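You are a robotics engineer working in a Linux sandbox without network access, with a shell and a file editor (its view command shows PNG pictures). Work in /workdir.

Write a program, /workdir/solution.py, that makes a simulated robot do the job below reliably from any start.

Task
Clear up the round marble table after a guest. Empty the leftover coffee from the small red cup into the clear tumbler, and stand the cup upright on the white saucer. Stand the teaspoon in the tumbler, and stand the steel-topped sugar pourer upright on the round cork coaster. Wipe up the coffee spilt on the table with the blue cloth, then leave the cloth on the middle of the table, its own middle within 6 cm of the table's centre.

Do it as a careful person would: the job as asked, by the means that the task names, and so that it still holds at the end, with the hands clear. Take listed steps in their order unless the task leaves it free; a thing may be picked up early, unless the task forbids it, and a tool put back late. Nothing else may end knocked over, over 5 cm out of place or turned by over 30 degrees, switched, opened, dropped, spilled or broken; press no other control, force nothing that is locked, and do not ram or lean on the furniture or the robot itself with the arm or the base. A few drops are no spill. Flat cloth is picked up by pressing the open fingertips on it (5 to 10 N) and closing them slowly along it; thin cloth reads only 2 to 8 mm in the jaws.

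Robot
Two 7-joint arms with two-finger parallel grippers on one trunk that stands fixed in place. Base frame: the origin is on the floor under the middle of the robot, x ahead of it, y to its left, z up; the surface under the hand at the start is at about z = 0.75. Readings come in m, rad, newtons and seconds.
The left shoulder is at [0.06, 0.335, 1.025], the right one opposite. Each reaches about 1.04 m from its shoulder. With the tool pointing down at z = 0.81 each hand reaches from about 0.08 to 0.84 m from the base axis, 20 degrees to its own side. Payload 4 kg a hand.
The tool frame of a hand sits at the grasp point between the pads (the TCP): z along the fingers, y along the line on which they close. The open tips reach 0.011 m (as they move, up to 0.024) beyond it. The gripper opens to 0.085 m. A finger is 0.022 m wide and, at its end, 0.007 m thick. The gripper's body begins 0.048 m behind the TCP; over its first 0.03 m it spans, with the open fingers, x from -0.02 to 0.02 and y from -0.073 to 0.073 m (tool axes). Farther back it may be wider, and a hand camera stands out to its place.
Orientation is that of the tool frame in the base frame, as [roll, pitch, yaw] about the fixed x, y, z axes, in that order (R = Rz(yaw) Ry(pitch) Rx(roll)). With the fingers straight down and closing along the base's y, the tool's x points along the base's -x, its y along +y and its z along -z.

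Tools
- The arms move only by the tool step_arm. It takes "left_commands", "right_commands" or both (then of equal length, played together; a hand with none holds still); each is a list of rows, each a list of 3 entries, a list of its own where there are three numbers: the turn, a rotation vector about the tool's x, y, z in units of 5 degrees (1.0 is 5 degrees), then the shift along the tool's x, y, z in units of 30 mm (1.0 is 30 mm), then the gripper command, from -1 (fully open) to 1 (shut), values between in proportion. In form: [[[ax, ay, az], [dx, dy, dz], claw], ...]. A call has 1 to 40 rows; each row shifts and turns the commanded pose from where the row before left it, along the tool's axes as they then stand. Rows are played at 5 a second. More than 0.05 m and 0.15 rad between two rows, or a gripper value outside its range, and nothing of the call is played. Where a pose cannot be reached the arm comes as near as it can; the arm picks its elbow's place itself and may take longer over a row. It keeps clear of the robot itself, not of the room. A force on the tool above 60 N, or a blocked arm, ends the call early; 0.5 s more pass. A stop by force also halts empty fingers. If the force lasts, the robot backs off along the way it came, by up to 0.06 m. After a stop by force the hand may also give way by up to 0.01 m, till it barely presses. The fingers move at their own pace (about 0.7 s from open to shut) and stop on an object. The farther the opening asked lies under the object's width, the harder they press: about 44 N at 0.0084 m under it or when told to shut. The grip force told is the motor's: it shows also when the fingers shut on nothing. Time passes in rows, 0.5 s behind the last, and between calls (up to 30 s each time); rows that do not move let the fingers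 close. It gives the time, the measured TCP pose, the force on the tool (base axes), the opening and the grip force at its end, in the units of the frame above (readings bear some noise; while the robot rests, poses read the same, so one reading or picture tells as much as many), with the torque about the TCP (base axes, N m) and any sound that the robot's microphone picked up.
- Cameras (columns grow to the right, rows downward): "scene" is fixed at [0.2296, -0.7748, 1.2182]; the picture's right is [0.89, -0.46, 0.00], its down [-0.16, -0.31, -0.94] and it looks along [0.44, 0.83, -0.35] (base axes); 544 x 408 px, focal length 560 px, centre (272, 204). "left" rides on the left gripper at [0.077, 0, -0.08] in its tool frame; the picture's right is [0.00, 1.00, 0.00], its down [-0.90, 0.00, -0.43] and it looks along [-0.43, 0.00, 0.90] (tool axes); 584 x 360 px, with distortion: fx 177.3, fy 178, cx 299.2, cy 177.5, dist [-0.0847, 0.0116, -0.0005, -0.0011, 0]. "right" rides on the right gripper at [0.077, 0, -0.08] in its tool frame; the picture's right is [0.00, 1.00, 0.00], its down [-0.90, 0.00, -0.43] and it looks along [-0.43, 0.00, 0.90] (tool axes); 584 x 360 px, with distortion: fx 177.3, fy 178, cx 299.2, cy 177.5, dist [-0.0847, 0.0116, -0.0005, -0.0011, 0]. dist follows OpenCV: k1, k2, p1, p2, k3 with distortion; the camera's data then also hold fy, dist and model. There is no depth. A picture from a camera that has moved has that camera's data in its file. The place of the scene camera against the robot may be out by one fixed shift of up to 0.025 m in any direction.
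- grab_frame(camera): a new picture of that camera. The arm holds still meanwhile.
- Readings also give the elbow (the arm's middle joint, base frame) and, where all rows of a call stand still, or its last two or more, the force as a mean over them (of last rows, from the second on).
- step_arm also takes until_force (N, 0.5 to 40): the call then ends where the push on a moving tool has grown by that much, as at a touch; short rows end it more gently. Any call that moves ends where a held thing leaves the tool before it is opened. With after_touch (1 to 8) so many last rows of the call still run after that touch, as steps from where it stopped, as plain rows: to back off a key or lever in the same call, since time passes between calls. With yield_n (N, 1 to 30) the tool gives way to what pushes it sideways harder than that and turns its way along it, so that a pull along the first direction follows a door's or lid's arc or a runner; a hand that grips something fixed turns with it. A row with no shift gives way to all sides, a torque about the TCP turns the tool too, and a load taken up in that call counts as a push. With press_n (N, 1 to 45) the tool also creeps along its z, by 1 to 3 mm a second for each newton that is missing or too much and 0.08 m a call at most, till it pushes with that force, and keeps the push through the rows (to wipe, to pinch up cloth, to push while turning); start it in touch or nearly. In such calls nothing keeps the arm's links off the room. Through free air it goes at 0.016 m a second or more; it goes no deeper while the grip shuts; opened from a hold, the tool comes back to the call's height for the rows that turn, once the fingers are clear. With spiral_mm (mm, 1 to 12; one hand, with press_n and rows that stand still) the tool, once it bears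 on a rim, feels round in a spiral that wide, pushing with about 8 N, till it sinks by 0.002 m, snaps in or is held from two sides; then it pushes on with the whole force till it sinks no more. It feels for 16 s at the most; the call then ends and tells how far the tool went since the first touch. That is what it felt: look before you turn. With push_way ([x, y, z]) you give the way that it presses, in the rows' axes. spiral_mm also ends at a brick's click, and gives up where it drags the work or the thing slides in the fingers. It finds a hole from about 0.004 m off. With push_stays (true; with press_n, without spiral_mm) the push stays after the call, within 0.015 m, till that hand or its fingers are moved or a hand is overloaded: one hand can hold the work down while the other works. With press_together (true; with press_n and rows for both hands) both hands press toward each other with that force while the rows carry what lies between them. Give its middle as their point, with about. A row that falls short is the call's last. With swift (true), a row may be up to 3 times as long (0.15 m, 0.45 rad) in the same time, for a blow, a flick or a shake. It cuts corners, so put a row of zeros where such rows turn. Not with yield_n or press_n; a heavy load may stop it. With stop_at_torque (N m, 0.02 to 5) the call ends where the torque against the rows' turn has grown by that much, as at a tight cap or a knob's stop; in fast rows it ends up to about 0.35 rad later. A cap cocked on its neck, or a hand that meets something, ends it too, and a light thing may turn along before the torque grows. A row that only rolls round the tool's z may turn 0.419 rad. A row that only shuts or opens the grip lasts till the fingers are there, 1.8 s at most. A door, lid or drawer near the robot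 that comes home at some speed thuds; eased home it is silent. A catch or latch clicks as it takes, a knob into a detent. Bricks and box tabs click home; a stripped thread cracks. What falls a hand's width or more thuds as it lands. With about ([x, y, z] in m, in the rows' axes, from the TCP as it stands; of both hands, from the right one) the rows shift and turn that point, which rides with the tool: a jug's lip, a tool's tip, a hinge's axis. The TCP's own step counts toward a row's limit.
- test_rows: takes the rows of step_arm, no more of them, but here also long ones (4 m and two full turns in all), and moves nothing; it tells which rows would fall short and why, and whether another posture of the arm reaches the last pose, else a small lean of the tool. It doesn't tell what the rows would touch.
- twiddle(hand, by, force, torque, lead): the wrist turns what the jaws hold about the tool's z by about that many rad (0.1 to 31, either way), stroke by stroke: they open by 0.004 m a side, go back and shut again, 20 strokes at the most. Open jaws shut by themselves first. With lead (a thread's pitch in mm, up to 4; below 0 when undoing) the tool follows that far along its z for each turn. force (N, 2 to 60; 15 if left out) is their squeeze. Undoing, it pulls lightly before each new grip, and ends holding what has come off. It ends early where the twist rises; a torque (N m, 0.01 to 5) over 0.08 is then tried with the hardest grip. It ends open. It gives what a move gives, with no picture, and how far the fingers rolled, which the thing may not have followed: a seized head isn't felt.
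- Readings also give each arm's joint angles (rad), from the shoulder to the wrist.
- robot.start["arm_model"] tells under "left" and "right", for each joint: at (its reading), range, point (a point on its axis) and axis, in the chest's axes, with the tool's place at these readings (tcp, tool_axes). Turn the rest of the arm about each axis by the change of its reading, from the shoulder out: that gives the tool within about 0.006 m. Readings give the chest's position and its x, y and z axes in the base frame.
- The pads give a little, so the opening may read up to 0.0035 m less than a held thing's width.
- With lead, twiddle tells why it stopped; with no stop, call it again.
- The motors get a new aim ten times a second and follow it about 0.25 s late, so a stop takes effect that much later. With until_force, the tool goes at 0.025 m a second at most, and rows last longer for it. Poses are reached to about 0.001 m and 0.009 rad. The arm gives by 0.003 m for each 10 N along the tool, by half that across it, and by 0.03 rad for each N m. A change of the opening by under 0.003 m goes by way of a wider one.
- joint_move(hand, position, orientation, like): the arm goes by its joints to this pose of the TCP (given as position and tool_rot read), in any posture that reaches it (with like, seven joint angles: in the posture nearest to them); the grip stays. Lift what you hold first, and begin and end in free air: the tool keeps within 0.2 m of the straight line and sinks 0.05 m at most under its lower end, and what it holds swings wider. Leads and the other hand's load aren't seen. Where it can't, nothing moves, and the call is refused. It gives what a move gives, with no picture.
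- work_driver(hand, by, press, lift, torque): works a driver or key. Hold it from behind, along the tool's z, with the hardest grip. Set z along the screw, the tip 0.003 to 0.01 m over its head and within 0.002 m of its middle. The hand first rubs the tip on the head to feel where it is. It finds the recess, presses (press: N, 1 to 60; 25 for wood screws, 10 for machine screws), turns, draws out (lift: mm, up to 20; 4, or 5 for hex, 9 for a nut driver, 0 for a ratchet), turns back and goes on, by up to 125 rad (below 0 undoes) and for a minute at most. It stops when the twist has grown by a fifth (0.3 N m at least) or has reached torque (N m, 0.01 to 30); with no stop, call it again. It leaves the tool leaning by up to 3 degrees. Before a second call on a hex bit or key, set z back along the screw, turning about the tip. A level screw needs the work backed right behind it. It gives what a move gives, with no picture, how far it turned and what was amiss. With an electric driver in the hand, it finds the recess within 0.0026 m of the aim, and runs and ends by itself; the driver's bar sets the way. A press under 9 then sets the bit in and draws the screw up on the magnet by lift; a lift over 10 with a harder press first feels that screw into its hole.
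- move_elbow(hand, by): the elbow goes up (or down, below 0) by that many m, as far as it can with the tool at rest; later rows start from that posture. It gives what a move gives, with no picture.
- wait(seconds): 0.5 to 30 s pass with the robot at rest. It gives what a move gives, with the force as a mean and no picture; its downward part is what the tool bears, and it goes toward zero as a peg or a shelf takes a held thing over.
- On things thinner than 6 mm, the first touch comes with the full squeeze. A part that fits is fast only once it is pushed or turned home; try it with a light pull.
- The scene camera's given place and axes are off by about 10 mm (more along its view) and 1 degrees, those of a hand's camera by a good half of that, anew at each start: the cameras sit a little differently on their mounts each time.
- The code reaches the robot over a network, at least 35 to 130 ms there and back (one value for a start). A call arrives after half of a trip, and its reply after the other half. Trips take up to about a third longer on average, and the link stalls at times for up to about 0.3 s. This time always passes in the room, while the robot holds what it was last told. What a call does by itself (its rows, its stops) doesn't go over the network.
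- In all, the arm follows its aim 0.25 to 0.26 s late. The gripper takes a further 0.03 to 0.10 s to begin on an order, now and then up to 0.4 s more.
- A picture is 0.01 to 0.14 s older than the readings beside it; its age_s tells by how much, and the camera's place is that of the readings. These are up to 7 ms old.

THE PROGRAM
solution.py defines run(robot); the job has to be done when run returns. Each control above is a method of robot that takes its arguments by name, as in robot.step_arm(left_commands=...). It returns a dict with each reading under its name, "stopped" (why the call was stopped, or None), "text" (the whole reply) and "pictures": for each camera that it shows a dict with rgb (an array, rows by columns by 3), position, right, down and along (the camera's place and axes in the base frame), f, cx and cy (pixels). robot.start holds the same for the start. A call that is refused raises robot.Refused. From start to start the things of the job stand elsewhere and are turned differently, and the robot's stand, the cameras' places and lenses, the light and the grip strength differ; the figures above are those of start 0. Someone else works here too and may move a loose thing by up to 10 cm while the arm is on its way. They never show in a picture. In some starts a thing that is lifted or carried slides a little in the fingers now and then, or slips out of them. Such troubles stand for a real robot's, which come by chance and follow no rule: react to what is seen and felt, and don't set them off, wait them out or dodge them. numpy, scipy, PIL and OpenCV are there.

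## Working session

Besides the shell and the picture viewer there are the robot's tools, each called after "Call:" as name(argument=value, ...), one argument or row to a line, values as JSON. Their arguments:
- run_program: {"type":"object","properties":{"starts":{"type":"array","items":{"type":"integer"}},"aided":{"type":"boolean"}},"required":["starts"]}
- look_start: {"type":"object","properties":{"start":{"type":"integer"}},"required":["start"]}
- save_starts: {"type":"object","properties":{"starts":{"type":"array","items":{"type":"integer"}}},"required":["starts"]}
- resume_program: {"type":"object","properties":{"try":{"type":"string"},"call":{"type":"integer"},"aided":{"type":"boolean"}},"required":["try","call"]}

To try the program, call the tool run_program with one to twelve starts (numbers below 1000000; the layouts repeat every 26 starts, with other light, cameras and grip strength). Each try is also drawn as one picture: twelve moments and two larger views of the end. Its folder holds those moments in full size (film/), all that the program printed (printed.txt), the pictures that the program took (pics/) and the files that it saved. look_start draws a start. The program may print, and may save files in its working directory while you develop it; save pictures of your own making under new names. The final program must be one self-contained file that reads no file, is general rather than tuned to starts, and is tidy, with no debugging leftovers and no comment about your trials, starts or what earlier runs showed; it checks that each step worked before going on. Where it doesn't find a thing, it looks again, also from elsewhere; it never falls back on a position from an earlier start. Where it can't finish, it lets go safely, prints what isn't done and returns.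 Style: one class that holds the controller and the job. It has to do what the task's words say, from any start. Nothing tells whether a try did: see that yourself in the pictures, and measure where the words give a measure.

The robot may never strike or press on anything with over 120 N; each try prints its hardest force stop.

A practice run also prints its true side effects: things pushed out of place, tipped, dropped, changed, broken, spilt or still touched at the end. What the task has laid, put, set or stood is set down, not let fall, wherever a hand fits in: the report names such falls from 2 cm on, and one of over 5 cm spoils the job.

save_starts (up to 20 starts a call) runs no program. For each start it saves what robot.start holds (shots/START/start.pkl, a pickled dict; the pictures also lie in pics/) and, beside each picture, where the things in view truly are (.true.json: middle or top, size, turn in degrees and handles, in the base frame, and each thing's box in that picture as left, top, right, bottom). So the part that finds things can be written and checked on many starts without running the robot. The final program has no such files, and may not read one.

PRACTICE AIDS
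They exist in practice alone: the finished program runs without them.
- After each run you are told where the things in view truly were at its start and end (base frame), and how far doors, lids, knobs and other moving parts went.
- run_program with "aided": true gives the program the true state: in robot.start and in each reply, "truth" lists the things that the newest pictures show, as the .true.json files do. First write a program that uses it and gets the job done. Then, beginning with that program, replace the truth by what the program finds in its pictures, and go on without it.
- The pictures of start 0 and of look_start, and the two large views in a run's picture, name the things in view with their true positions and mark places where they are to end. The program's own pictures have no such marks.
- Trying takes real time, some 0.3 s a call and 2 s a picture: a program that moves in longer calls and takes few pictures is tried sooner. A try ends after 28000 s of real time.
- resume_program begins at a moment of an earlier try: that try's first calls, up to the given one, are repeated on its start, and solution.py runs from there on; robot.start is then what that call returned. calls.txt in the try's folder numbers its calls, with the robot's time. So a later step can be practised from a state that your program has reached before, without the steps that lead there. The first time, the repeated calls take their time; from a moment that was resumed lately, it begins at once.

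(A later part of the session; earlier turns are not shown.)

```bash
cd /workdir && sed -n 1000,1449p solution.py
```

```text
        pixels = project(view, placed(self.things['cloth'], level_grid(0.01 * Z, 1, 0.2) * [0.05, 0.025, 1]))
        clear = sample(view.clear, pixels)
        return (clear * sample(view.maps['blue'], pixels)).sum() >= 0.75 * clear.sum()

    def find_spill(self, views):
        """Note sizeable patches of coffee anywhere, and faint remains about where some was before."""
        views, grid = self.unblocked(views), level_grid(self.centre, TABLE_RADIUS, CELL)
        wet = patch_sizes(views, 'coffee', grid) > 5 * FEW_DROPS
        if len(self.spill):
            near = cKDTree(self.spill).query(grid, distance_upper_bound=0.06)[0] < np.inf
            stained = near & (patch_sizes(views, 'stain', grid) > 0)
            wet |= stained & (stained.sum() > FEW_DROPS)
        self.spill = grid[wet]

    def look_over(self):
        """Look over the whole table for the things and for coffee; return the things not found."""
        views = self.scan()
        missing = self.locate(views, self.loose())
        self.find_spill(views)
        self.splashed = False
        return missing

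    def survey(self):
        """Place the table, correct the cameras by its rim, and find the things and the spill."""
        views = [self.view_of(hand, self.robot.start['pictures'][hand]) for hand in SIDE]
        self.find_table(views)
        views = [self.read(view) for view in views] + self.scan()
        self.calibrate(views)
        missing = self.locate(views, self.loose())
        self.find_spill(views)
        if missing or not len(self.spill):
            views += self.scan(30)
            self.locate(views, self.loose(), LOW_BAR)
            self.find_spill(views)

    def cup_is_empty(self):
        """Whether the floor of the held cup shows instead of black coffee."""
        view = self.look()
        self.follow_load([], view)
        floor = placed(self.tool() @ self.hold, np.array([arc(radius, 0.008, 12) for radius in (0.004, 0.008, 0.012)]))
        return sample(view.maps['black'], project(view, floor)).mean() < 0.25

    # ------------------------------------------------- ways to do each errand

    def viewing(self, point, azimuth):
        """Poses high over the table that have a point in view, facing about one way; a load is kept upright."""
        def options(route):
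            if not self.load:
                for swivel in np.arange(-120, 121, 20) * DEG:
                    high = pose((FREE_Z + 0.02) * Z, leaning(azimuth + swivel, 20 * DEG))
                    yield [vantage(high, point)], 3 * abs(swivel)
            else:
                yield [route.pose, raised(route.pose, FREE_Z)], 20
                level = route.hold[:3, :3].T
                for swivel, drop in product(np.array([-20, 0, 20]) * DEG, (0, 0.04, 0.08)):
                    axes = turn((azimuth + swivel - azimuth_of(level[:, 0])) * Z) @ level
                    goal = vantage(pose((FREE_Z - drop) * Z, axes), point)
                    yield [raised(route.pose, goal[2, 3]), goal], 3 * abs(swivel) + 12 * drop
        return stage_of(options, self.openings[self.hand], load=self.load)

    def grasping_round(self, name):
        """Slanting grasps across the cup, with the handle clear of the fingers, or across the pourer's neck."""
        def options(route):
            frame = self.things[name]
            for offset, tilt, height in GRASPS[name]:
                azimuth, cost = offset * DEG, max(40 - tilt, 0) / 10
                if name == 'cup':
                    azimuth += azimuth_of(frame[:, 0])
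                    cost += ((offset + 90) % 180 - 90) ** 2 / 1500 + 400 * (height - 0.025)
                grasp = pose(frame[:3, 3] + height * Z, leaning(azimuth, tilt * DEG), 0.005 * Z)
                yield [backed(grasp, 0.1), grasp], cost
        return stage_of(options, WIDE, takes=name, ignore=[name, 'saucer' if name == 'cup' else 'coaster'])

    def grasping_spoon(self):
        """Grasps from above across the handle, leaning aside where something stands close."""
        def options(route):
            frame = self.things['spoon']
            point = frame[:3, 3] + SPOON_GRIP * frame[:3, 0]
            for flip in (0, np.pi):
                for roll, pitch in product((0, -8, 8, -14, 14, -20, 20), (0, -12, 12)):
                    axes = frame[:3, :3] @ turn(np.array([roll, pitch, 0]) * DEG) @ leaning(flip, 0)
                    grasp = pose(point + 0.003 * Z, axes, fingertip_reach(SPOON_OPENING) * Z)
                    above = backed(grasp, 0.1)
                    cost = (roll ** 2 + 3 * pitch ** 2) / 100
                    yield [vantage(shifted(above, 0.02 * Z), frame[:3, 3]), above, grasp], cost
        return stage_of(options, SPOON_OPENING, takes='spoon', ignore=['spoon', 'cloth'])

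    def grasping_cloth(self):
        """Pinches in the middle of the cloth, across its length if that can be."""
        def options(route):
            frame = self.things['cloth']
            for offset, lean in product(np.arange(0, 360, 30) * DEG, CLOTH_LEANS[:3]):
                grasp = pose(frame[:3, 3] + 0.02 * Z, leaning(azimuth_of(frame[:, 0]) + offset, 0) @ turn(lean))
                above = shifted(grasp, 0.17 * Z)
                yield [vantage(above, frame[:3, 3]), above, grasp], 2 * abs(np.sin(offset)) + 12 * np.linalg.norm(lean)
        return stage_of(options, WIDE, takes='cloth', ignore=['cloth'])

    def tipping(self):
        """Ways to tip the cup about its lip, with neither handle nor finger under the stream."""
        def options(route):
            rim = self.things['tumbler'][:3, 3] + TUMBLER_RIM[1] * Z
            facing = azimuth_of(route.pose[:, 2])
            handle = azimuth_of((route.pose @ route.hold)[:, 0])
            to_tool = np.linalg.inv(route.hold)
            for offset in np.array([-56, -28, 0, 28, 56]) * DEG:
                side = facing + offset - handle
                if abs(wrapped(side)) < 38 * DEG:
                    continue
                lip = CUP_RIM[0] * heading(side) + CUP_RIM[1] * Z
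                for swivel in np.arange(-150, 151, 25) * DEG:
                    way = heading(facing + offset + swivel)
                    upright = turn((handle + swivel) * Z)
                    hinge = np.cross(Z, way)
                    tips = [pose(rim + height * Z - 0.013 * way, turn(angle * DEG * hinge) @ upright, lip) @ to_tool
                            for angle, height in POUR_ARC]
                    yield [raised(route.pose, tips[0][2, 3]), vantage(tips[0], rim), *tips], 0
        return stage_of(options, 0.06, load='cup')

    def righting(self):
        """Back along the arc that the cup was tipped on."""
        return stage_of(lambda route: [(route.legs[-1][-2:1:-1], 0)], 0.06, load='cup')

    def seating(self, name, base):
        """Ways to carry the load upright and lower it onto the saucer or the coaster."""
        def options(route):
            point = self.things[base][:3, 3] + SEAT_HEIGHT * Z
            yaw = azimuth_of((route.pose @ route.hold)[:, 0])
            for swivel in np.arange(-160, 161, 20) * DEG:
                down = pose(point, turn((yaw + swivel) * Z)) @ np.linalg.inv(route.hold)
                for lift in (0.06, 0.11, 0.16):
                    above = shifted(down, lift * Z)
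                    yield [raised(route.pose, above[2, 3]), vantage(above, point), above, down], 5 * lift
        return stage_of(options, 0.06, load=name, ignore=[base])

    def parking(self):
        """Ways to set the load down on a free, dry spot, near where it was taken from if that can be."""
        def options(route):
            origin = self.things[self.load]
            yaw = azimuth_of((route.pose @ route.hold)[:, 0])
            for point in level_grid(np.array([*origin[:2, 3], TABLE_Z]), 0.24, 0.04).reshape(-1, 3):
                wet = len(self.spill) and np.linalg.norm(self.spill - point, axis=1).min() < 0.08
                if wet or np.linalg.norm(point - self.centre) > TABLE_RADIUS - 0.06:
                    continue
                for swivel in (0, wrapped(azimuth_of(origin[:, 0]) - yaw), -0.6, 0.6):
                    down = pose(point, turn((yaw + swivel) * Z)) @ np.linalg.inv(route.hold)
                    above = shifted(down, 0.12 * Z)
                    yield [raised(route.pose, above[2, 3]), above, down], 15 * apart(down @ route.hold, origin)
        return stage_of(options, self.width(), load=self.load)

    def dipping(self):
        """Ways to lower the spoon bowl first into the tumbler, leaning away from where the cloth will work."""
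        def options(route):
            floor = self.things['tumbler'][:3, 3] + TUMBLER_FLOOR * Z
            busy = np.vstack([self.spill, self.centre])
            to_tool = np.linalg.inv(route.hold)
            for yaw in np.arange(-180, 180, 15) * DEG:
                level = pose(floor + 0.15 * Z, turn(yaw * Z)) @ to_tool
                down = pose(floor + 0.01 * heading(yaw), turn(yaw * Z) @ turn(73 * DEG * Y), SPOON_TIP) @ to_tool
                room = np.linalg.norm(busy - (floor - 0.06 * heading(yaw)), axis=1).min()
                leg = [raised(route.pose, level[2, 3]), vantage(level, floor + 0.06 * Z), shifted(down, 0.11 * Z), down]
                yield leg, 25 * max(0.13 - room, 0)
        return stage_of(options, 0.01, load='spoon', ignore=['tumbler'])

    def wiping(self, wet):
        """Ways to set the cloth down and rub it broadside to and fro over much of the coffee."""
        middles = np.unique(((wet - wet.mean(0)) / 0.02).round(), axis=0) * 0.02 + wet.mean(0)
        cloth = np.array(LOADS['cloth'])
        boxes = self.boxes(name for name in self.things if name != 'cloth')
        rubs = []
        for yaw, shape, middle in product(np.arange(0, 360, 30) * DEG, [*RUBS, -RUBS[0]], middles):
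            axes = turn(yaw * Z)
            track = middle + shape @ axes.T
            room = (box_distances(track[:, None] + cloth[:, :3] @ axes.T, boxes) - cloth[:, 3:]).min(initial=1)
            if room > 0.003 and np.linalg.norm(track - self.centre, axis=1).max() < TABLE_RADIUS - 0.03:
                shares = rubbed(wet, track, axes)
                if (shares > 0.5).sum() > FEW_DROPS / 2:
                    rubs.append((shares.sum(), yaw, track))
        rubs.sort(key=lambda rub: -rub[0])

        def options(route):
            for (count, yaw, track), lean in product(rubs[:800 if self.load else 110], CLOTH_LEANS[:3]):
                strokes = [pose(point + WIPE_HEIGHT * Z, leaning(yaw, 0) @ turn(lean)) for point in track]
                cost = 20 * (1 - count / rubs[0][0]) + 6 * np.linalg.norm(lean)
                yield [raised(route.pose, FREE_Z), raised(strokes[0], FREE_Z), *strokes], cost
        return stage_of(options, 0.012, load='cloth')

    def laying(self):
        """Ways to lay the cloth down at or near the table's centre."""
        def options(route):
            spots = np.vstack([np.zeros(3), *(arc(reach, 0, 8)[1:] for reach in (0.018, 0.034, 0.046, 0.13))])
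            yaws = azimuth_of(route.pose[:, 0]) + np.arange(-150, 151, 30) * DEG
            for yaw, spot, lean in product(yaws, spots, CLOTH_LEANS):
                down = pose(self.centre + spot + WIPE_HEIGHT * Z, leaning(yaw, 0) @ turn(lean))
                cost = 2000 * spot @ spot + 4 * np.linalg.norm(lean)
                yield [raised(route.pose, FREE_Z), raised(down, FREE_Z), down], cost
        return stage_of(options, CLOTH_RELEASE, load='cloth')

    def leaving(self, opening, ignore):
        """Back off along the fingers, then up."""
        def options(route):
            away = backed(route.pose, 0.1)
            yield [away, raised(away, FREE_Z)], 0
        return stage_of(options, opening, ignore=ignore)

    # ---------------------------------------------------------------- errands

    def approach(self, name, stages, toward=0):
        """Go to where the best route has a thing in view, and return the rest of the route set to where it now is."""
        route = self.plan(stages, self.hand_for(self.things[name][:3, 3] + toward))
        self.begin(route)
        if not self.load:
            self.set_fingers(stages[0].opening)
        seen_from = 2 if self.load else 1
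        self.move(route.legs[0][:seen_from], **self.gait())
        view = self.look()
        for other in TALL:
            if other not in (name, self.load) and self.shown(other, [view]):
                self.insist(other, self.sighting(other, view) is not None, f'is not seen beside the {name}')
        return self.follow(name, route.legs[0][seen_from:], 'is not where it was', view)

    def gait(self):
        """Speed for the load in hand."""
        if self.load == 'cup' and not self.poured:
            return {'pace': 0.025, 'eased': True}
        return {'pace': 0.035, 'eased': True} if self.load else {'pace': 0.04}

    def grip(self, name, rows=1, **options):
        """Shut the fingers on a thing and note how it lies in them."""
        opening = self.openings[self.hand]
        self.set_fingers(0, rows, **options)
        if not GRIP_WIDTHS[name][0] < self.width() < GRIP_WIDTHS[name][1]:
            self.set_fingers(opening)
            raise self.trouble(name, 'was missed by the fingers')
        self.load, self.hold = name, self.hold_of(name, self.tool())

    def release(self, opening, height, rows=1):
        """Note that the load rests at some height over the table, open the fingers and draw them back."""
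        frame = self.tool() @ self.hold
        self.things[self.load] = pose(np.array([*frame[:2, 3], TABLE_Z + height]), turn(azimuth_of(frame[:, 0]) * Z))
        self.load = None
        self.set_fingers(opening, rows)
        self.move([backed(self.tool(), 0.1)], pace=0.02, eased=True)

    def pick_round(self, name, later):
        grasp, = self.approach(name, [self.grasping_round(name), *later])
        self.move([backed(grasp, 0.055)], pace=0.03)
        grasp, = self.follow(name, [grasp], 'is not before the fingers')
        if self.touch(grasp, 4):
            raise self.trouble(name, 'was met early by a finger')
        self.follow(name, [], 'is not between the fingers')
        self.grip(name)

    def lower(self, above, down):
        """Bring the load down until it touches, and tell whether it did."""
        self.move([above, shifted(down, 0.03 * Z)], **self.gait())
        return self.touch(shifted(down, -0.02 * Z), 3)

    def lower_onto(self, base, stages):
        """Bring the load down on or in another thing, which has to be met at the right height."""
        above, down = self.approach(base, stages)
        if not self.lower(above, down):
            raise self.trouble(base, f'is not under the {self.load}')
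        off = abs(self.tool()[2, 3] - down[2, 3])
        self.insist(base, off < CONTACT_SLACK[base], f'meets the {self.load} at the wrong height')

    def stand_on(self, name, base):
        """Stand the load on the saucer or the coaster and see where both are then."""
        self.lower_onto(base, [self.seating(name, base), self.leaving(WIDE, [name, base])])
        self.release(WIDE, SEAT_HEIGHT)
        view = self.look()
        for thing in (name, base):
            self.follow(thing, [], 'is not where it was left', view)

    def pour(self, later):
        """Tip the cup over the tumbler, let it run out, right it again and look into it."""
        tips = self.approach('tumbler', [self.tipping(), self.righting(), *later])
        self.move(tips[:1], **self.gait())
        try:
            self.move(tips[1:3], pace=0.014)
            tips = self.follow('tumbler', tips, 'is not under the lip')
            self.move(tips[3:], pace=0.03)     # a slow trickle would run down the outside of the cup
            self.state = self.robot.wait(seconds=1.5)
        finally:
            reached = np.argmin([np.linalg.norm(gap(self.tool(), frame)[1]) for frame in tips])
            self.move(tips[:max(reached, 1)][::-1], pace=0.024)
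        self.poured = self.cup_is_empty()

    def clear_cup(self):
        later = [self.seating('cup', 'saucer'), self.leaving(WIDE, ['cup', 'saucer'])]
        if not self.load:
            self.pick_round('cup', later if self.poured else [self.tipping(), self.righting(), *later])
        if not self.poured:
            self.pour(later)
        if not self.poured:
            raise RuntimeError('there is still coffee in the cup')
        self.stand_on('cup', 'saucer')

    def pick_spoon(self, later):
        above, grasp = self.approach('spoon', [self.grasping_spoon(), *later])
        self.move([above, backed(grasp, 0.012)], pace=0.03)
        if not self.touch(shifted(backed(grasp, -0.003), -0.008 * Z), 3):
            raise RuntimeError('the fingers did not reach the table')
        self.insist('spoon', self.sighting('spoon', self.look()) is not None, 'is not between the fingers')
        if abs(grasp[2, 1]) > 0.05:
            # Leaning fingers rise from the table as they near each other.
            self.set_fingers(0.014)
            self.touch(shifted(self.tool(), -0.007 * Z), 3)
        self.travel([shifted(self.tool(), 0.0003 * Z)])
        self.grip('spoon')
        self.move([backed(self.tool(), 0.09)], pace=0.02, eased=True)

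    def clear_spoon(self):
        later = [self.dipping(), self.leaving(SPOON_OPENING, ['spoon', 'tumbler'])]
        if not self.load:
            self.pick_spoon(later)
        self.lower_onto('tumbler', later)
        self.release(SPOON_OPENING, 0)
        if not self.spoon_stands([self.look()]):
            raise self.trouble('spoon', 'is not seen standing in the tumbler')

    def clear_pourer(self):
        if not self.load:
            self.pick_round('pourer', [self.seating('pourer', 'coaster'), self.leaving(WIDE, ['pourer', 'coaster'])])
        self.stand_on('pourer', 'coaster')

    def pick_cloth(self):
        """Pinch up the cloth, with the hand on the side where most of the work lies."""
        later, toward = [self.laying()], 0
        if len(self.spill):
            later, toward = [self.wiping(self.spill), *later], self.spill.mean(0) - self.centre
        above, grasp = self.approach('cloth', [self.grasping_cloth(), *later], toward)
        self.move([above, shifted(grasp, 0.025 * Z)])
        if not self.touch(shifted(grasp, -0.015 * Z), 4):
            raise RuntimeError('the fingers did not reach the cloth')
        self.insist('cloth', self.cloth_is_below(), 'is not under the fingers')
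        self.set_fingers(WIDE, 3, press_n=7)
        self.grip('cloth', 12, press_n=7)

    def wipe(self):
        """Rub over the coffee part by part, as far as this hand can get at it."""
        wet = self.spill
        while len(wet) > FEW_DROPS and (route := self.search(self.hand, [self.wiping(wet)], False)):
            lift, above, *strokes = route.legs[0]
            self.move([lift])
            if not self.lower(above, strokes[0]):
                raise RuntimeError('the cloth did not reach the table')
            sunk = self.tool()[2, 3] - strokes[0][2, 3]
            self.travel([shifted(stroke, sunk * Z) for stroke in strokes[1:]], pace=0.012, press_n=6)
            self.check_load()
            track = np.array(strokes)[:, :3, 3] - WIPE_HEIGHT * Z
            wet = wet[rubbed(wet, track, turn(azimuth_of(above[:, 0]) * Z)) < 0.25]

    def clear_spill(self):
        """Pinch up the cloth, wipe what coffee there is, lay the cloth in the middle and look over the table."""
        if not self.load:
            if self.splashed:
                self.look_over()
            self.pick_cloth()
        self.wipe()
        lift, above, down = self.plan([self.laying()]).legs[0]
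        self.move([lift])
        self.lower(above, down)
        self.release(CLOTH_RELEASE, 0, 5)
        if 'cloth' in self.look_over():
            raise self.trouble('cloth', 'is not where it was left')

    # ---------------------------------------------------------------- the job

    def seated(self, name, base):
        return self.load != name and apart(self.things[name], self.things[base]) < 0.02

    def tidy(self):
        """Whether the spill is gone and the cloth lies in the middle."""
        off_centre = np.linalg.norm(self.things['cloth'][:3, 3] - self.centre)
        return self.load != 'cloth' and not len(self.spill) and off_centre < 0.053

    def get_clear(self):
        """Raise the working hand from whatever it was at, and open it unless it holds something."""
        if not self.load and self.tool()[2, 3] < 0.9:
            self.travel([backed(self.tool(), 0.07)], pace=0.02)
        self.travel([raised(self.tool(), FREE_Z)], pace=0.02)
        if not self.load:
            self.set_fingers(WIDE)

    def put_back(self):
        """Set the load down on the table."""
        opening = min(self.width() + 0.025, WIDE)
        lift, above, down = self.plan([self.parking(), self.leaving(opening, [self.load])]).legs[0]
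        self.move([lift], **self.gait())
        self.lower(above, down)
        self.release(opening, 0)

    def start_afresh(self):
        """Empty the hand and look over the whole table again."""
        if self.load:
            self.put_back()
        self.look_over()

    def safely(self, step, *arguments):
        """Do a step and tell whether it went through; after trouble the hand is drawn clear."""
        try:
            step(*arguments)
            return True
        except (RuntimeError, self.robot.Refused) as trouble:
            print(f'Trouble: {trouble}.')
            self.get_clear()
            return False

    def unknown(self, needed):
        """The things that have to be looked for: one in doubt, and needed ones that have no known place."""
        return [name for name in self.loose() if name == self.doubt or (name in needed and name not in self.things)]

    def done(self, errand):
        return not self.unknown(errand.things) and errand.holds()

    def attempt(self, errand):
        unknown, self.doubt = self.unknown(errand.things + BREAKABLE), None
        for name in unknown:
            self.seek(name)
        if not self.done(errand):
            errand.do()

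    def run(self):
        errands = [
            Record(words='empty the cup and stand it on the saucer', things=['cup', 'tumbler', 'saucer'],
                   do=self.clear_cup, holds=lambda: self.poured and self.seated('cup', 'saucer')),
            Record(words='stand the teaspoon in the tumbler', things=['spoon', 'tumbler'],
                   do=self.clear_spoon, holds=lambda: 'standing spoon' in self.things),
            Record(words='stand the sugar pourer on the coaster', things=['pourer', 'coaster'],
                   do=self.clear_pourer, holds=lambda: self.seated('pourer', 'coaster')),
            Record(words='wipe up the spill and leave the cloth in the middle', things=['cloth'],
                   do=self.clear_spill, holds=self.tidy)]
        tries = {errand.words: ATTEMPTS for errand in errands}
        if self.safely(self.survey):
            # The last errand ends with a look over the whole table, so a second round mends what that shows.
            for errand in errands + errands:
                while tries[errand.words] and self.load in (None, errand.things[0]) and not self.done(errand):
                    tries[errand.words] -= 1
                    if not self.safely(self.attempt, errand) and not (self.doubt and tries[errand.words]):
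                        self.safely(self.start_afresh)
                if any(name not in self.things for name in BREAKABLE):
                    break       # it may lie toppled where the hand or the cloth would sweep it off the table
        for hand in SIDE:
            self.safely(self.rest, hand)
        undone = [errand.words for errand in errands if not self.done(errand)]
        print('Not done: ' + '; '.join(undone) + '.' if undone else 'The table is cleared.')


def run(robot):
    TableClearer(robot).run()
```

```bash
cd /workdir && for d in runs/*; do if [ -f $d/printed.txt ] && grep -qi "slip\|left the\|lost\|not done" $d/printed.txt; then echo "== $d"; grep -i "slip\|left the\|lost\|not done" $d/printed.txt | cut -c1-200 | head -5; fi; done; ls runs/048_start100; tail -30 runs/048_start100/calls.txt | cut -c1-260
```

```text
== runs/004_start0
right t 27.6 p [ 0.5056 -0.1063  0.7906] err [-0.0005  0.0008 -0.0377] [ 0.    -0.003 -0.   ] F [-1.3, 1.1, 1.7] M [-0.07, 0.06, 0.0] w 0.0001 32.4 stopped in row 3 (right hand): the held thing left t
== runs/006_start0
right t 234.3 p [ 0.4983 -0.11    0.8255] err [ 0.0009  0.0011 -0.1687] [-0.0022 -0.005   0.    ] F [0.6, -0.2, 2.8] M [0.02, 0.04, 0.0] w 0.0 34.9 stopped in row 1 (right hand): the held thing left t
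== runs/007_start0
right t 23.4 p [ 0.4987 -0.1086  0.8162] err [ 0.      0.0007 -0.0589] [0. 0. 0.] F [0.1, -0.4, -0.4] M [-0.01, -0.01, 0.01] w 0.0 35.5 stopped in row 1 (right hand): the held thing left the tool; the
right t 87.3 p [ 0.4855 -0.087   0.8742] err [-0.0001  0.0005 -0.0003] [ 0.    -0.009  0.005] F [-0.6, -0.2, 0.3] M [-0.01, 0.01, 0.02] w 0.0001 35.0 stopped in row 2 (right hand): the held thing left
== runs/007_start4
right t 55.1 p [ 0.4573 -0.2019  0.8666] err [-0.0008  0.0006 -0.0077] [-0.    -0.003 -0.   ] F [-0.6, 0.6, 0.0] M [-0.04, -0.02, -0.02] w 0.0 18.6 stopped in row 3 (right hand): the held thing left t
== runs/008_start2
right t 55.2 p [ 0.5115 -0.1298  0.7792] err [0.0002 0.0018 0.0028] [ 0.0052 -0.     -0.    ] F [-0.1, -0.9, 1.3] M [-0.01, -0.01, -0.02] w 0.0 22.3 stopped in row 7 (right hand): the held thing left 
== runs/008_start4
right t 14.4 p [ 0.4129 -0.1282  0.8146] err [-0.0002  0.0002  0.0004] [0. 0. 0.] F [0.1, -0.3, -0.6] M [-0.01, 0.01, 0.01] w 0.0001 19.4 stopped in row 5 (right hand): the held thing left the tool; t
== runs/011_start9
8 0.8591 0.0 15.5 [0.513, -0.242, 0.758] 64.0 176 stopped in row 1 (right hand): the held thing left the tool; the commanded pose is now the measured one
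== runs/016_start36
Not done: stand the teaspoon in the tumbler.
== runs/017_start37
Not done: wipe up the spill and leave the cloth in the middle.
== runs/026_start60
Not done: empty the cup and stand it on the saucer.
== runs/041_start23
Not done: empty the cup and stand it on the saucer; wipe up the spill and leave the cloth in the middle.
== runs/042_start23
stopped in row 10 (right hand): the held thing left the tool; the commanded pose is now the measured one
== runs/043_start23
lift 71.0 [0.6229, -0.3508, 0.9211] F [-0.1, 0.9, -0.2] M [-0.07, -0.02, 0.0] w 0.0 27.6 stopped in row 10 (right hand): the held thing left the tool; the commanded pose is now the measured one
== runs/048_start100
Not done: stand the sugar pourer on the coaster; wipe up the spill and leave the cloth in the middle.
calls.txt
film
film.png
pics
printed.txt
solution.py
255 578.5 s step_arm
256 578.5 s grab_frame
257 584.8 s joint_move
258 586.8 s step_arm
259 586.9 s grab_frame
260 591.9 s joint_move
261 592.6 s step_arm
262 592.7 s grab_frame
263 596.2 s joint_move
264 597.0 s step_arm
265 597.0 s grab_frame
266 603.1 s step_arm
267 603.9 s step_arm
268 610.6 s joint_move
269 613.1 s step_arm
270 613.2 s grab_frame
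271 616.3 s step_arm
272 616.4 s grab_frame
273 622.8 s joint_move
274 623.6 s step_arm
275 623.7 s grab_frame
276 627.8 s joint_move
277 631.0 s step_arm
278 631.0 s grab_frame
279 636.7 s joint_move
280 638.2 s step_arm
281 638.3 s grab_frame
282 640.6 s step_arm
283 640.6 s grab_frame
284 648.5 s joint_move
```

```bash
cd /workdir && for d in runs/0[1-4]*; do if [ -f $d/printed.txt ] && grep -q "not in the fingers\|has slid" $d/printed.txt; then echo "== $d: $(grep "not in the fingers\|has slid" $d/printed.txt | cut -c1-120 | tr '\n' ' ') || $(tail -1 $d/printed.txt | cut -c1-100)"; fi; done; echo; ls runs | sed 's/.*start//' | sort -n | uniq | wc -l; ls runs | tr '\n' ' '; echo; cat runs/048_start100/printed.txt; sed -n 55,80p runs/048_start100/calls.txt
```

```text
== runs/010_start5: Trouble: the spoon is not in the fingers.  || The table is cleared.
== runs/010_start9: Trouble: the spoon is not in the fingers.  || The table is cleared.
== runs/012_start5: Trouble: the spoon is not in the fingers.  || cpu 72 s
== runs/018_start33: Trouble: the spoon is not in the fingers.  || cpu 60 s
== runs/027_start15: Trouble: the cup is not in the fingers. Trouble: the spoon is not in the fingers.  || The table is cleared.
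== runs/037_start26: The cup has slid 9 mm in the fingers.  || cpu 72 s
== runs/039_start79: Trouble: the spoon is not in the fingers. The pourer has slid 9 mm in the fingers.  || cpu 65 s
== runs/040_start20: The cup has slid 11 mm in the fingers.  || The table is cleared.
== runs/041_start23: Trouble: the cup is not in the fingers.  || Not done: empty the cup and stand it on the saucer; wipe up the spill and leave the cloth in the mid
== runs/047_start80: Trouble: the spoon is not in the fingers. Trouble: the pourer is not in the fingers.  || cpu 50 s
== runs/048_start100: Trouble: the pourer is not in the fingers.  || Not done: stand the sugar pourer on the coaster; wipe up the spill and leave the cloth in the middle

62
002_start0 003_start0 004_start0 005_start0 006_start0 007_start0 007_start4 008_start0 008_start2 008_start4 009_start1 009_start10 009_start11 009_start12 009_start2 009_start3 009_start5 009_start6 009_start7 009_start8 009_start9 010_start0 010_start4 010_start5 010_start9 011_start9 012_start1 012_start2 012_start5 012_start7 013_start2 014_start26 014_start29 014_start30 014_start35 015_start32 015_start34 015_start36 016_start32 016_start34 016_start36 017_start37 017_start38 017_start62 018_start27 018_start28 018_start31 018_start33 019_start28 020_start28 021_start28 022_start28 023_start28 024_start26 025_start34 026_start52 026_start58 026_start60 027_start13 027_start14 027_start15 027_start16 028_start15 029_start15 030_start26 031_start26 031_start28 031_start30 031_start41 032_start15 033_start15 034_start15 036_start30 037_start26 037_start42 038_start15 039_start78 039_start79 039_start81 039_start83 039_start85 039_start87 040_start17 040_start18 040_start19 040_start20 040_start21 041_start22 041_start23 041_start24 041_start25 042_start23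 043_start23 044_start23 045_start23 046_start23 047_start15 047_start20 047_start23 047_start80 048_start100 048_start101 048_start102 048_start103 048_start104 048_start105 048_start106 048_start107 048_start108 048_start109 
Trouble: the pourer is not in the fingers.
Trouble: the pourer is not to be seen.
Trouble: the pourer is not to be seen.
Trouble: the pourer is not to be seen.
Trouble: the pourer is not to be seen.
Trouble: the pourer is not to be seen.
Trouble: the pourer is not to be seen.
Not done: stand the sugar pourer on the coaster; wipe up the spill and leave the cloth in the middle.
55 137.0 s grab_frame
56 140.3 s step_arm
57 148.6 s joint_move
58 152.2 s joint_move
59 153.0 s step_arm
60 154.0 s step_arm
61 154.1 s grab_frame
62 155.2 s step_arm
63 155.2 s grab_frame
64 158.7 s step_arm
65 158.8 s grab_frame
66 160.6 s step_arm
67 163.0 s step_arm
68 164.6 s step_arm
69 166.2 s step_arm
70 168.5 s step_arm
71 168.5 s grab_frame
72 170.8 s step_arm
73 170.9 s grab_frame
74 173.1 s step_arm
75 173.1 s grab_frame
76 178.7 s step_arm
77 178.8 s grab_frame
78 182.0 s step_arm
79 182.0 s grab_frame
80 184.4 s step_arm
```

View /workdir/runs/048_start100/film.png

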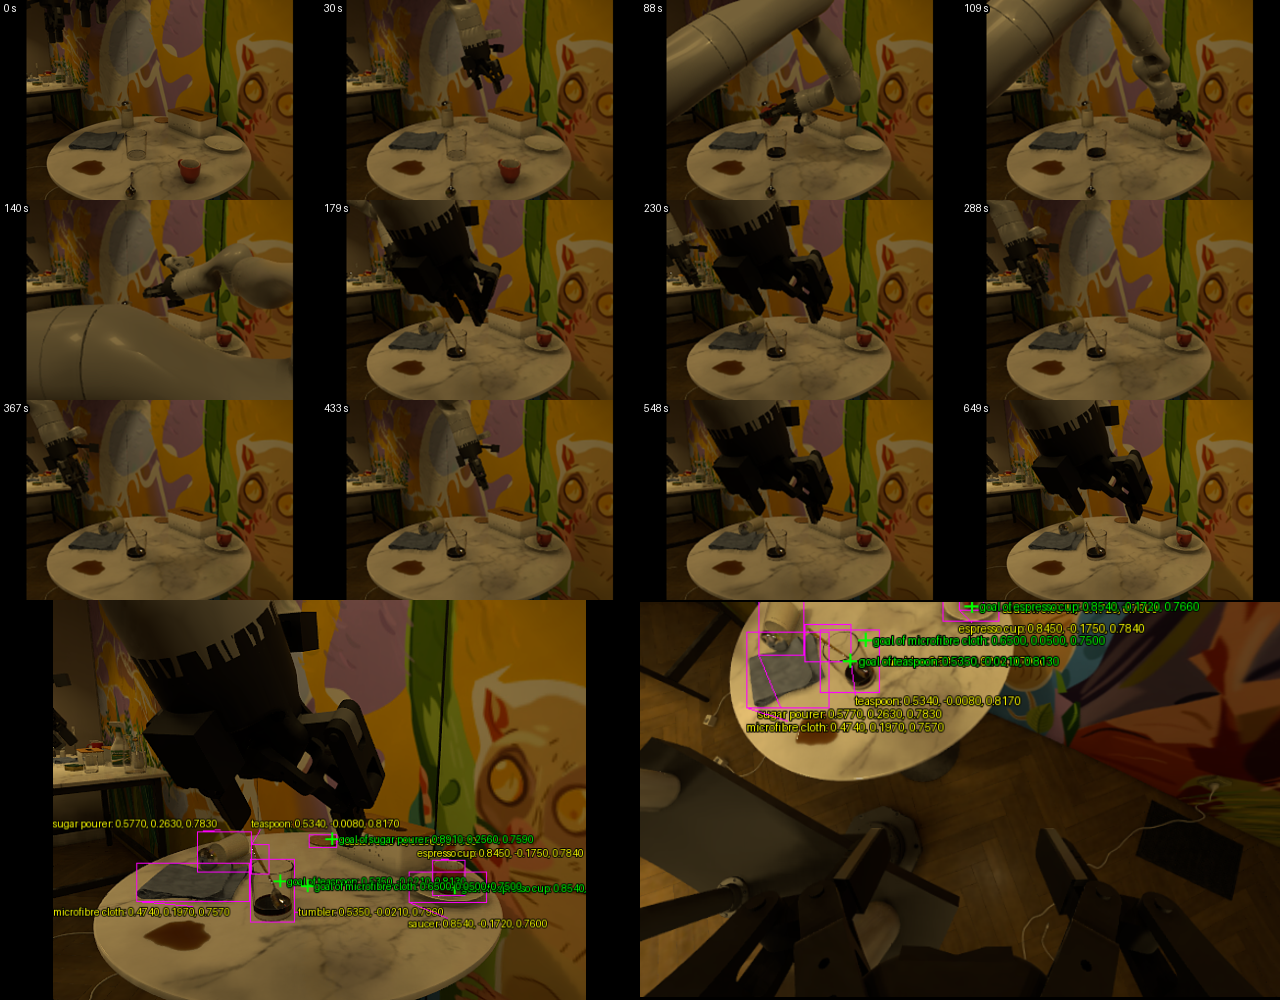

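```bash
cd /workdir && cat dev/aided.py dev/build.sh dev/pics.py dev/data.py; wc -l dev/*.py; nproc; free -g | head -2
```

```text
"""Dev only: perception replaced by the truth."""
import sys,time,pickle
sys.path.insert(0,'/workdir/dev')
import numpy as np
from clear import *
np.set_printoptions(precision=3,suppress=True,linewidth=200)
NAMES={'espresso cup':'cup','tumbler':'tumbler','saucer':'saucer','teaspoon':'spoon','sugar pourer':'pourer','coaster':'coaster','microfibre cloth':'cloth'}
def frame_of(t):
    n=NAMES[t['name']]
    if n=='cloth':
        c=np.array(t['corners']);e=[c[1]-c[0]+c[2]-c[3],c[2]-c[1]+c[3]-c[0]];e=max(e,key=np.linalg.norm)
        return pose([*t['centre'][:2],TABLE_Z],turn(azimuth_of(e)*Z))
    c=np.array(t['centre'])-(n=='cup')*.012*heading(t['yaw']*DEG)
    return pose([*c[:2],t['foot_top_z'][0] if n in('cup','pourer') else TABLE_Z],turn((t['yaw']*DEG if n in('cup','spoon') else 0)*Z))
class Logged:
    """Robot wrapper that logs calls and keeps the pictures with the truth."""
    def __init__(s,robot,owner=None):
        s.robot=robot;s.start=robot.start;s.Refused=robot.Refused;s.f=open('log.txt','w');s.shots=[];s.state=robot.start;s.n=0;s.owner=owner
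    def log(s,*a): print(*a,file=s.f,flush=True)
    def __getattr__(s,name):
        def call(**kw):
            s.n+=1
            try: r=getattr(s.robot,name)(**kw)
            except s.Refused as e:
                s.log(s.n,name,'REFUSED',e);raise
            who='<'.join(sys._getframe(i).f_code.co_name for i in range(2,6) if sys._getframe(i).f_code.co_name not in('travel','<lambda>','attempt','run','<listcomp>'))
            if name=='grab_frame':
                o=s.owner
                s.shots.append(dict(n=s.n,who=who,camera=kw['camera'],pic=r['pictures'][kw['camera']],truth=r.get('truth'),state={k:v for k,v in s.state.items() if k not in('pictures','truth','arm_model')},load=o.load,hold=o.hold,things=dict(o.things),hand=o.hand,centre=o.centre,mounts=dict(o.mounts),spill=o.spill))
                o.note(r)
                s.log(s.n,'picture',kw['camera'],who,[(t['name'].split()[-1],t.get('centre'),t.get('yaw'),t.get('tilt')) for t in r.get('truth') or [] if t['name'] in NAMES and s.changed(t)])
                return r
            s.state=r;h=kw.get('hand') or ('left' if 'left_commands' in kw else 'right' if 'right_commands' in kw else s.owner.hand)
            s.log(s.n,name,h,len(kw.get(h+'_commands',[])),who,{k:v for k,v in kw.items() if k in('until_force','press_n')},'t',r['time_s'],'p',r[h+'_position'],'F',r[h+'_wrist_force'],'w',r[h+'_gripper_width'],r[h+'_gripper_force'],'q',np.round(r[h+'_joint angles'],2),(r['stopped'] or '')[:70],[l for l in r['text'].split('\n') if not l.startswith(('left','right','chest','time','stopped'))] or '')
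            return r
        return call
    seen=None
    def changed(s,t):
        if s.seen is None: s.seen={}
        k=(t.get('centre'),t.get('yaw'),t.get('tilt'));c=s.seen.get(t['name'])!=k;s.seen[t['name']]=k;return c
    def save(s):
        pickle.dump(dict(start=s.start,shots=s.shots),open('shots.pkl','wb'))
class Verbose:
    def say(s,*a): s.robot.log('   ',*a)
    def plan(s,stages,near=None):
        t=time.process_time()
        try: r=super().plan(stages,near)
        except RuntimeError:
            s.say('PLAN FAILED',[x.options.__qualname__.split('.')[1] for x in stages]);raise
        s.say('plan',[x.options.__qualname__.split('.')[1] for x in stages],r.hand,'cost %.2f'%r.cost,'entry' if r.entry else 'direct','cpu %.1f'%(time.process_time()-t),[(round(azimuth_of(l[-1][:,2] if abs(l[-1][2,2])<.999 else l[-1][:,0])/DEG),round(np.arccos(np.clip(-l[-1][2,2],-1,1))/DEG)) for l in r.legs])
        # clearance and joint margin of the first leg
        arm=s.arms[r.hand];q=np.array([r.entry[1] if r.entry else s.joints(r.hand)]);P=r.entry[0] if r.entry else s.tool(r.hand)
        hold=s.hold if s.load else np.eye(4);room=np.inf;Q=[]
        for g in r.legs[0]:
            sh,sp=gap(P,g)
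            for k in range(1,9):
                q,_=inverse(arm,q,advanced(P,sh*k/8,sp*k/8)[None],3);Q.append(q[0]);room=np.minimum(room,s.clearances(r.hand,q,stages[0],hold[None])[0])
            P=g
        names=['wall','other','own','post']+[n for n in s.things if n not in (stages[0].load,*stages[0].ignore)]+['table']
        Q=np.array(Q);m=np.minimum(Q-arm.low,arm.high-Q).min(0)
        s.say('      room',{n:int(v*1000) for n,v in zip(names,room) if v<.03},'margin',{j+1:round(float(v),2) for j,v in enumerate(m) if v<.3})
        return r
import clear
MERITS=[]
_bf=clear.best_fit
def _logged_fit(views,look,spots):
    f,m=_bf(views,look,spots);MERITS.append(round(float(m),2));return f,m
clear.best_fit=_logged_fit
class Watched(Verbose,TableClearer):
    """The real perception; the truth is only written to the log."""
    def __init__(s,robot):
        s.T={};super().__init__(Logged(robot,s));s.note(robot.start)
    def note(s,r):
        for t in r.get('truth') or []: s.T[NAMES.get(t['name'],t['name'])]=t
    def err(s,n,f):
        if f is None: return 'NONE'
        if n not in s.T or n not in NAMES.values(): return str(f[:2,3].round(3))
        g=frame_of(s.T[n]);e='%.0f,%.0f'%tuple((f-g)[:2,3]*1e3)
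        return e+(' y%.0f'%(wrapped(azimuth_of(f[:,0])-azimuth_of(g[:,0]))/DEG) if n in('cup','spoon') else '')
    def fit(s,name,views,reach,bar=1):
        MERITS.clear();f=super().fit(name,views,reach,bar);s.fits.append('%s %s %s'%(name[:3],s.err(name,f),'/'.join(map(str,MERITS))));return f
    fits=[]
    def told(s,what,r): s.say(what,r,'|',' | '.join(s.fits));s.fits=[];return r
    def locate(s,views,wanted,bar=1): return s.told('LOCATE %d'%len(views),super().locate(views,wanted,bar))
    def sighting(s,name,view): r=super().sighting(name,view);s.told('SEEN',r is not None);return r
    def cloth_is_below(s): return s.told('BELOW',super().cloth_is_below())
    def lower(s,above,down): r=super().lower(above,down);s.say('CONTACT',s.load,r,round((s.tool()[2,3]-down[2,3])*1e3,1));return r
    def search(s,hand,stages,thorough):
        t=time.process_time();r=super().search(hand,stages,thorough)
        if len(stages)==1 and 'wiping' in stages[0].options.__qualname__: s.say('RUB',r and ('%.1f'%r.cost,r.legs[0][3][:2,3].round(3),round(azimuth_of(r.legs[0][3][:,0])/DEG)),'cpu %.1f'%(time.process_time()-t))
        return r
    def cup_is_empty(s): return s.told('EMPTY',super().cup_is_empty())
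    def spoon_stands(s,v): MERITS.clear();r=super().spoon_stands(v);return s.told('STANDS %s'%MERITS,r)
    def find_spill(s,*a): super().find_spill(*a);s.say('SPILL',len(s.spill),(s.spill.mean(0)-s.centre).round(3) if len(s.spill) else '')
    def calibrate(s,v): super().calibrate(v);s.say('CALIBRATED',(s.centre-s.T['round marble table']['top']).round(4) if s.T else s.centre,{k:(m*1e3).round() for k,m in s.mounts.items()})
    def look(s):
        v=super().look()
        if s.load in('cup','pourer','spoon') and s.load in s.T:
            t=s.T[s.load];f=s.tool()@s.hold;c=placed(f,np.array({'cup':(.012,0,.028),'pourer':(0,0,.0675),'spoon':(0,0,.007)}[s.load]))
            s.say('INHAND',s.load,((np.array(t['centre'])-c)*1e3).round(),'tilt',t.get('tilt'),'yaw %.0f'%(wrapped(t['yaw']*DEG-azimuth_of(f[:,0]))/DEG) if s.load!='pourer' else '')
        return v
    def safely(s,step,*a):
        def wrap(*a):
            try: step(*a)
            except Exception as e: s.say('TROUBLE',repr(e));raise
        return super().safely(wrap,*a)
def run(robot):
    j=Watched(robot)
    try: j.run()
    finally: j.robot.save();print('cpu %.0f s'%time.process_time())
class Alarmed(Watched):
    """Dev only: each of my own checks is made to fail once, to exercise the recovery code."""
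    WHICH=[('cup','is not between the fingers'),('tumbler','is not under the lip'),('saucer','meets the cup at the wrong height'),
           ('tumbler','meets the spoon at the wrong height'),('coaster','is not where it was')]
    def insist(s,name,holds,words):
        if not hasattr(s,'used'): s.used=set()
        if (name,words) in s.WHICH and (name,words) not in s.used:
            s.used.add((name,words));holds=False
        return super().insist(name,holds,words)
    WHICH=[('tumbler','meets the spoon at the wrong height'),('coaster','meets the pourer at the wrong height'),('saucer','is not where it was')]
    def find_spill(s,views):
        old=s.spill;super().find_spill(views)
        if len(old) and not len(s.spill) and 'wet' not in s.used: s.used.add('wet');s.spill=old[:150]
def run_alarmed(robot):
    j=Alarmed(robot)
    try: j.run()
    finally: j.robot.save();print('cpu %.0f s'%time.process_time())
class Steep(Watched):
    """Dev only: the rarely chosen grasps are made the cheapest."""
    def grasping_round(s,name):
        st=super().grasping_round(name);base=st.options
        def options(route):
            for leg,cost in base(route):
                tilt=np.arccos(-leg[-1][2,2])/DEG
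                if name=='cup':
                    off=abs((np.degrees(azimuth_of(s.things['cup'][:,0])-azimuth_of(leg[-1][:,2]))+90)%180-90)
                    yield leg,(0 if tilt<20 else 6 if tilt<30 else 30)+(0 if off>33 else 5)
                else: yield leg,(0 if tilt<30 else 30)
        st.options=options;return st
def run_steep(robot):
    j=Steep(robot)
    try: j.run()
    finally: j.robot.save();print('cpu %.0f s'%time.process_time())
def run_splash(robot):
    """Dev only: the full cup is let fall, to have a splash to practise on."""
    j=Watched(robot)
    try:
        j.survey()
        j.pick_round('cup',[j.tipping()])
        j.move([shifted(j.tool(),.12*Z)],**j.gait());j.load=None;j.set_fingers(WIDE);j.get_clear()
        j.locate(j.scan(),j.loose())
        pickle.dump({k:getattr(j,k) for k in('mounts','centre','things','spill','resting','hand','openings','arms')},open('state.pkl','wb'))
    finally: j.robot.save()
def resumed(robot,run,cls=Watched):
    """Dev only: go on from the end of a splash run."""
    st=pickle.load(open(f'/workdir/runs/{run}/state.pkl','rb'));robot.start.update(robot.wait(seconds=.5))
    robot.start['arm_model']=pickle.load(open('/workdir/shots/0/start.pkl','rb'))['arm_model']
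    j=cls(robot);vars(j).update(st);return j
class Sloppy(Watched):
    """Dev only: some of the coffee is first tipped on the open table."""
    def pour(s,later):
        if not hasattr(s,'did'):
            s.did=True;real=s.things['tumbler'];s.things['tumbler']=pose(s.centre+[-.13,-.05,0],np.eye(3))
            leg=s.plan([s.tipping()]).legs[0];sh,sp=gap(leg[5],leg[6])
            s.move(leg[:3],**s.gait());s.move([*leg[3:6],advanced(leg[5],.4*sh,.4*sp)],pace=.02);s.robot.wait(seconds=1);s.move(leg[2:6][::-1],pace=.02)
            s.things['tumbler']=real;s.splashed=True
        super().pour(later)
def run_sloppy(robot):
    j=Sloppy(robot)
    try: j.run()
    finally: j.robot.save();print('cpu %.0f s'%time.process_time())
#!/bin/bash
cd /workdir/dev
touch part_vis.py part_see.py
cat part_head.py part_vis.py part_plan.py part_see.py part_job.py > clear.py
"""Dev only: views from the pictures that an unaided try saved."""
import sys,glob,json,os,cv2;sys.path.insert(0,'/workdir/dev')
from data import *;from clear import *
np.set_printoptions(precision=3,suppress=True,linewidth=200)
def picture(f):
    p={k:(np.array(v) if isinstance(v,list) else v) for k,v in json.load(open(f[:-4]+'.json')).items()};p['rgb']=cv2.imread(f)[...,::-1].copy();return p
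def view(j,f,width=WIDE):
    p=picture(f);h=f[:-4].split('_')[-1];C=np.array([p['right'],p['down'],p['along']]);M=np.array([[0,1,0],[-.902,0,-.432],[-.432,0,.902]])
    R=Rotation.from_matrix(C.T@M);j.state=dict(j.state);j.state[h+'_tool_rot']=R.as_euler('xyz');j.state[h+'_position']=p['position']-R.apply(CAMERA_AT);j.state[h+'_gripper_width']=width
    return j.view_of(h,p)
def opened(run):
    F=[f for f in sorted(glob.glob(f'/workdir/runs/{run}/pics/*.png')) if 'scene' not in f and os.path.basename(f)[:3].isdigit()]
    j=clearer(0);W=[view(j,f) for f in F[:8]];j.find_table(W[:2]);j.calibrate(W);W=[j.read(view(j,f)) for f in F[:8]]
    j.locate(W,j.loose());j.find_spill(W);return j,F,W
"""Dev only: load saved pictures with truth."""
import pickle,glob,sys,numpy as np
sys.path.insert(0,'/workdir/dev')
NAMES={'espresso cup':'cup','tumbler':'tumbler','saucer':'saucer','teaspoon':'spoon','sugar pourer':'pourer','coaster':'coaster','microfibre cloth':'cloth','round marble table':'table'}
SURVEYS=[1,2,3,5,6,7,8,9,10,11,12]
def survey(s):
    sh=pickle.load(open(f'/workdir/runs/009_start{s}/shots.pkl','rb'));T={}
    for c,g,st in sh:
        for t in g['truth']:
            if t['name'] in NAMES: T[NAMES[t['name']]]=t
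    return [(c,g['pictures'][c],st) for c,g,st in sh if c!='scene'],T
def clearer(s):
    import clear
    class R: start=pickle.load(open(f'/workdir/shots/{s%26}/start.pkl','rb'))
    return clear.TableClearer(R)
def views_of(j,V):
    out=[]
    for c,p,st in V:
        j.state=st;out.append(j.view_of(c,p))
    return out
def shots(run): return pickle.load(open(f'/workdir/runs/{run}/shots.pkl','rb'))['shots']
_cal={}
def calibrated(s):
    V,T=survey(s);j=clearer(s);W=views_of(j,V);j.find_table(W[:2]);j.calibrate(W);return j,views_of(j,V),T
def true_of(sh):
    return {NAMES[t['name']]:t for t in sh['truth'] if t['name'] in NAMES}
def crop(v,P,lines,size=300,span=0.09,gain=None):
    import cv2
    from clear import project
    c=project(v,np.array(P));d=np.linalg.norm(np.array(P)-v.position);half=span/d*177*1.05;k=size/2/half
    M=np.array([[k,0,size/2-k*c[0]],[0,k,size/2-k*c[1]]],float)
    im=cv2.warpAffine(v.rgb,M,(size,size),flags=cv2.INTER_CUBIC);im=(im/np.percentile(v.rgb.reshape(-1,3),90,axis=0)*210).clip(0,255).astype(np.uint8)
    for L in lines:
        for p in project(v,L).reshape(-1,2)@M[:,:2].T+M[:,2]: cv2.circle(im,(int(p[0]*8),int(p[1]*8)),8,(0,255,0),-1,cv2.LINE_AA,3)
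    return im
def sheet(ims,cols,out='/workdir/view/a.png'):
    import cv2
    while len(ims)%cols: ims.append(np.zeros_like(ims[0]))
    cv2.imwrite(out,np.vstack([np.hstack(ims[i:i+cols]) for i in range(0,len(ims),cols)])[...,::-1])
def all_surveys():
    import os
    f='/tmp/cal.pkl'
    if not os.path.exists(f):
        out={}
        for s in SURVEYS:
            j,W,T=calibrated(s);out[s]=(j.centre,j.mounts)
        pickle.dump(out,open(f,'wb'))
    cal=pickle.load(open(f,'rb'))
    for s in SURVEYS:
        V,T=survey(s);j=clearer(s);j.centre,j.mounts=cal[s];yield s,j,[j.read(v) for v in views_of(j,V)],T
def replay(run):
    """(index, shot, clearer set to that moment, view, truth so far)"""
    import re
    j=clearer(int(re.search(r'start(\d+)',run)[1])%13);T={}
    for i,x in enumerate(shots(run)):
        if x['truth']: T.update(true_of(x))
        if x['camera']=='scene': continue
        j.centre=x['centre'];j.state=x['state'];j.load=x['load'];j.hold=x['hold'];j.hand=x['hand'];j.things=dict(x['things'])
        if 'mounts' in x: j.mounts=x['mounts']
        elif int(run[9:]) in SURVEYS: j.mounts=pickle.load(open('/tmp/cal.pkl','rb'))[int(run[9:])][1]
        yield i,x,j,(lambda:j.read(j.view_of(x['camera'],x['pic']))),T
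   171 dev/aided.py
  1449 dev/clear.py
    61 dev/data.py
    72 dev/fake.py
    37 dev/fuzz.py
   263 dev/part_head.py
   409 dev/part_job.py
   242 dev/part_plan.py
   277 dev/part_see.py
   258 dev/part_vis.py
    14 dev/pics.py
    22 dev/pourprobe.py
    29 dev/rand.py
    12 dev/why.py
  3316 total
2
               total        used        free      shared  buff/cache   available
Mem:               3           0           3           0           0           3
```

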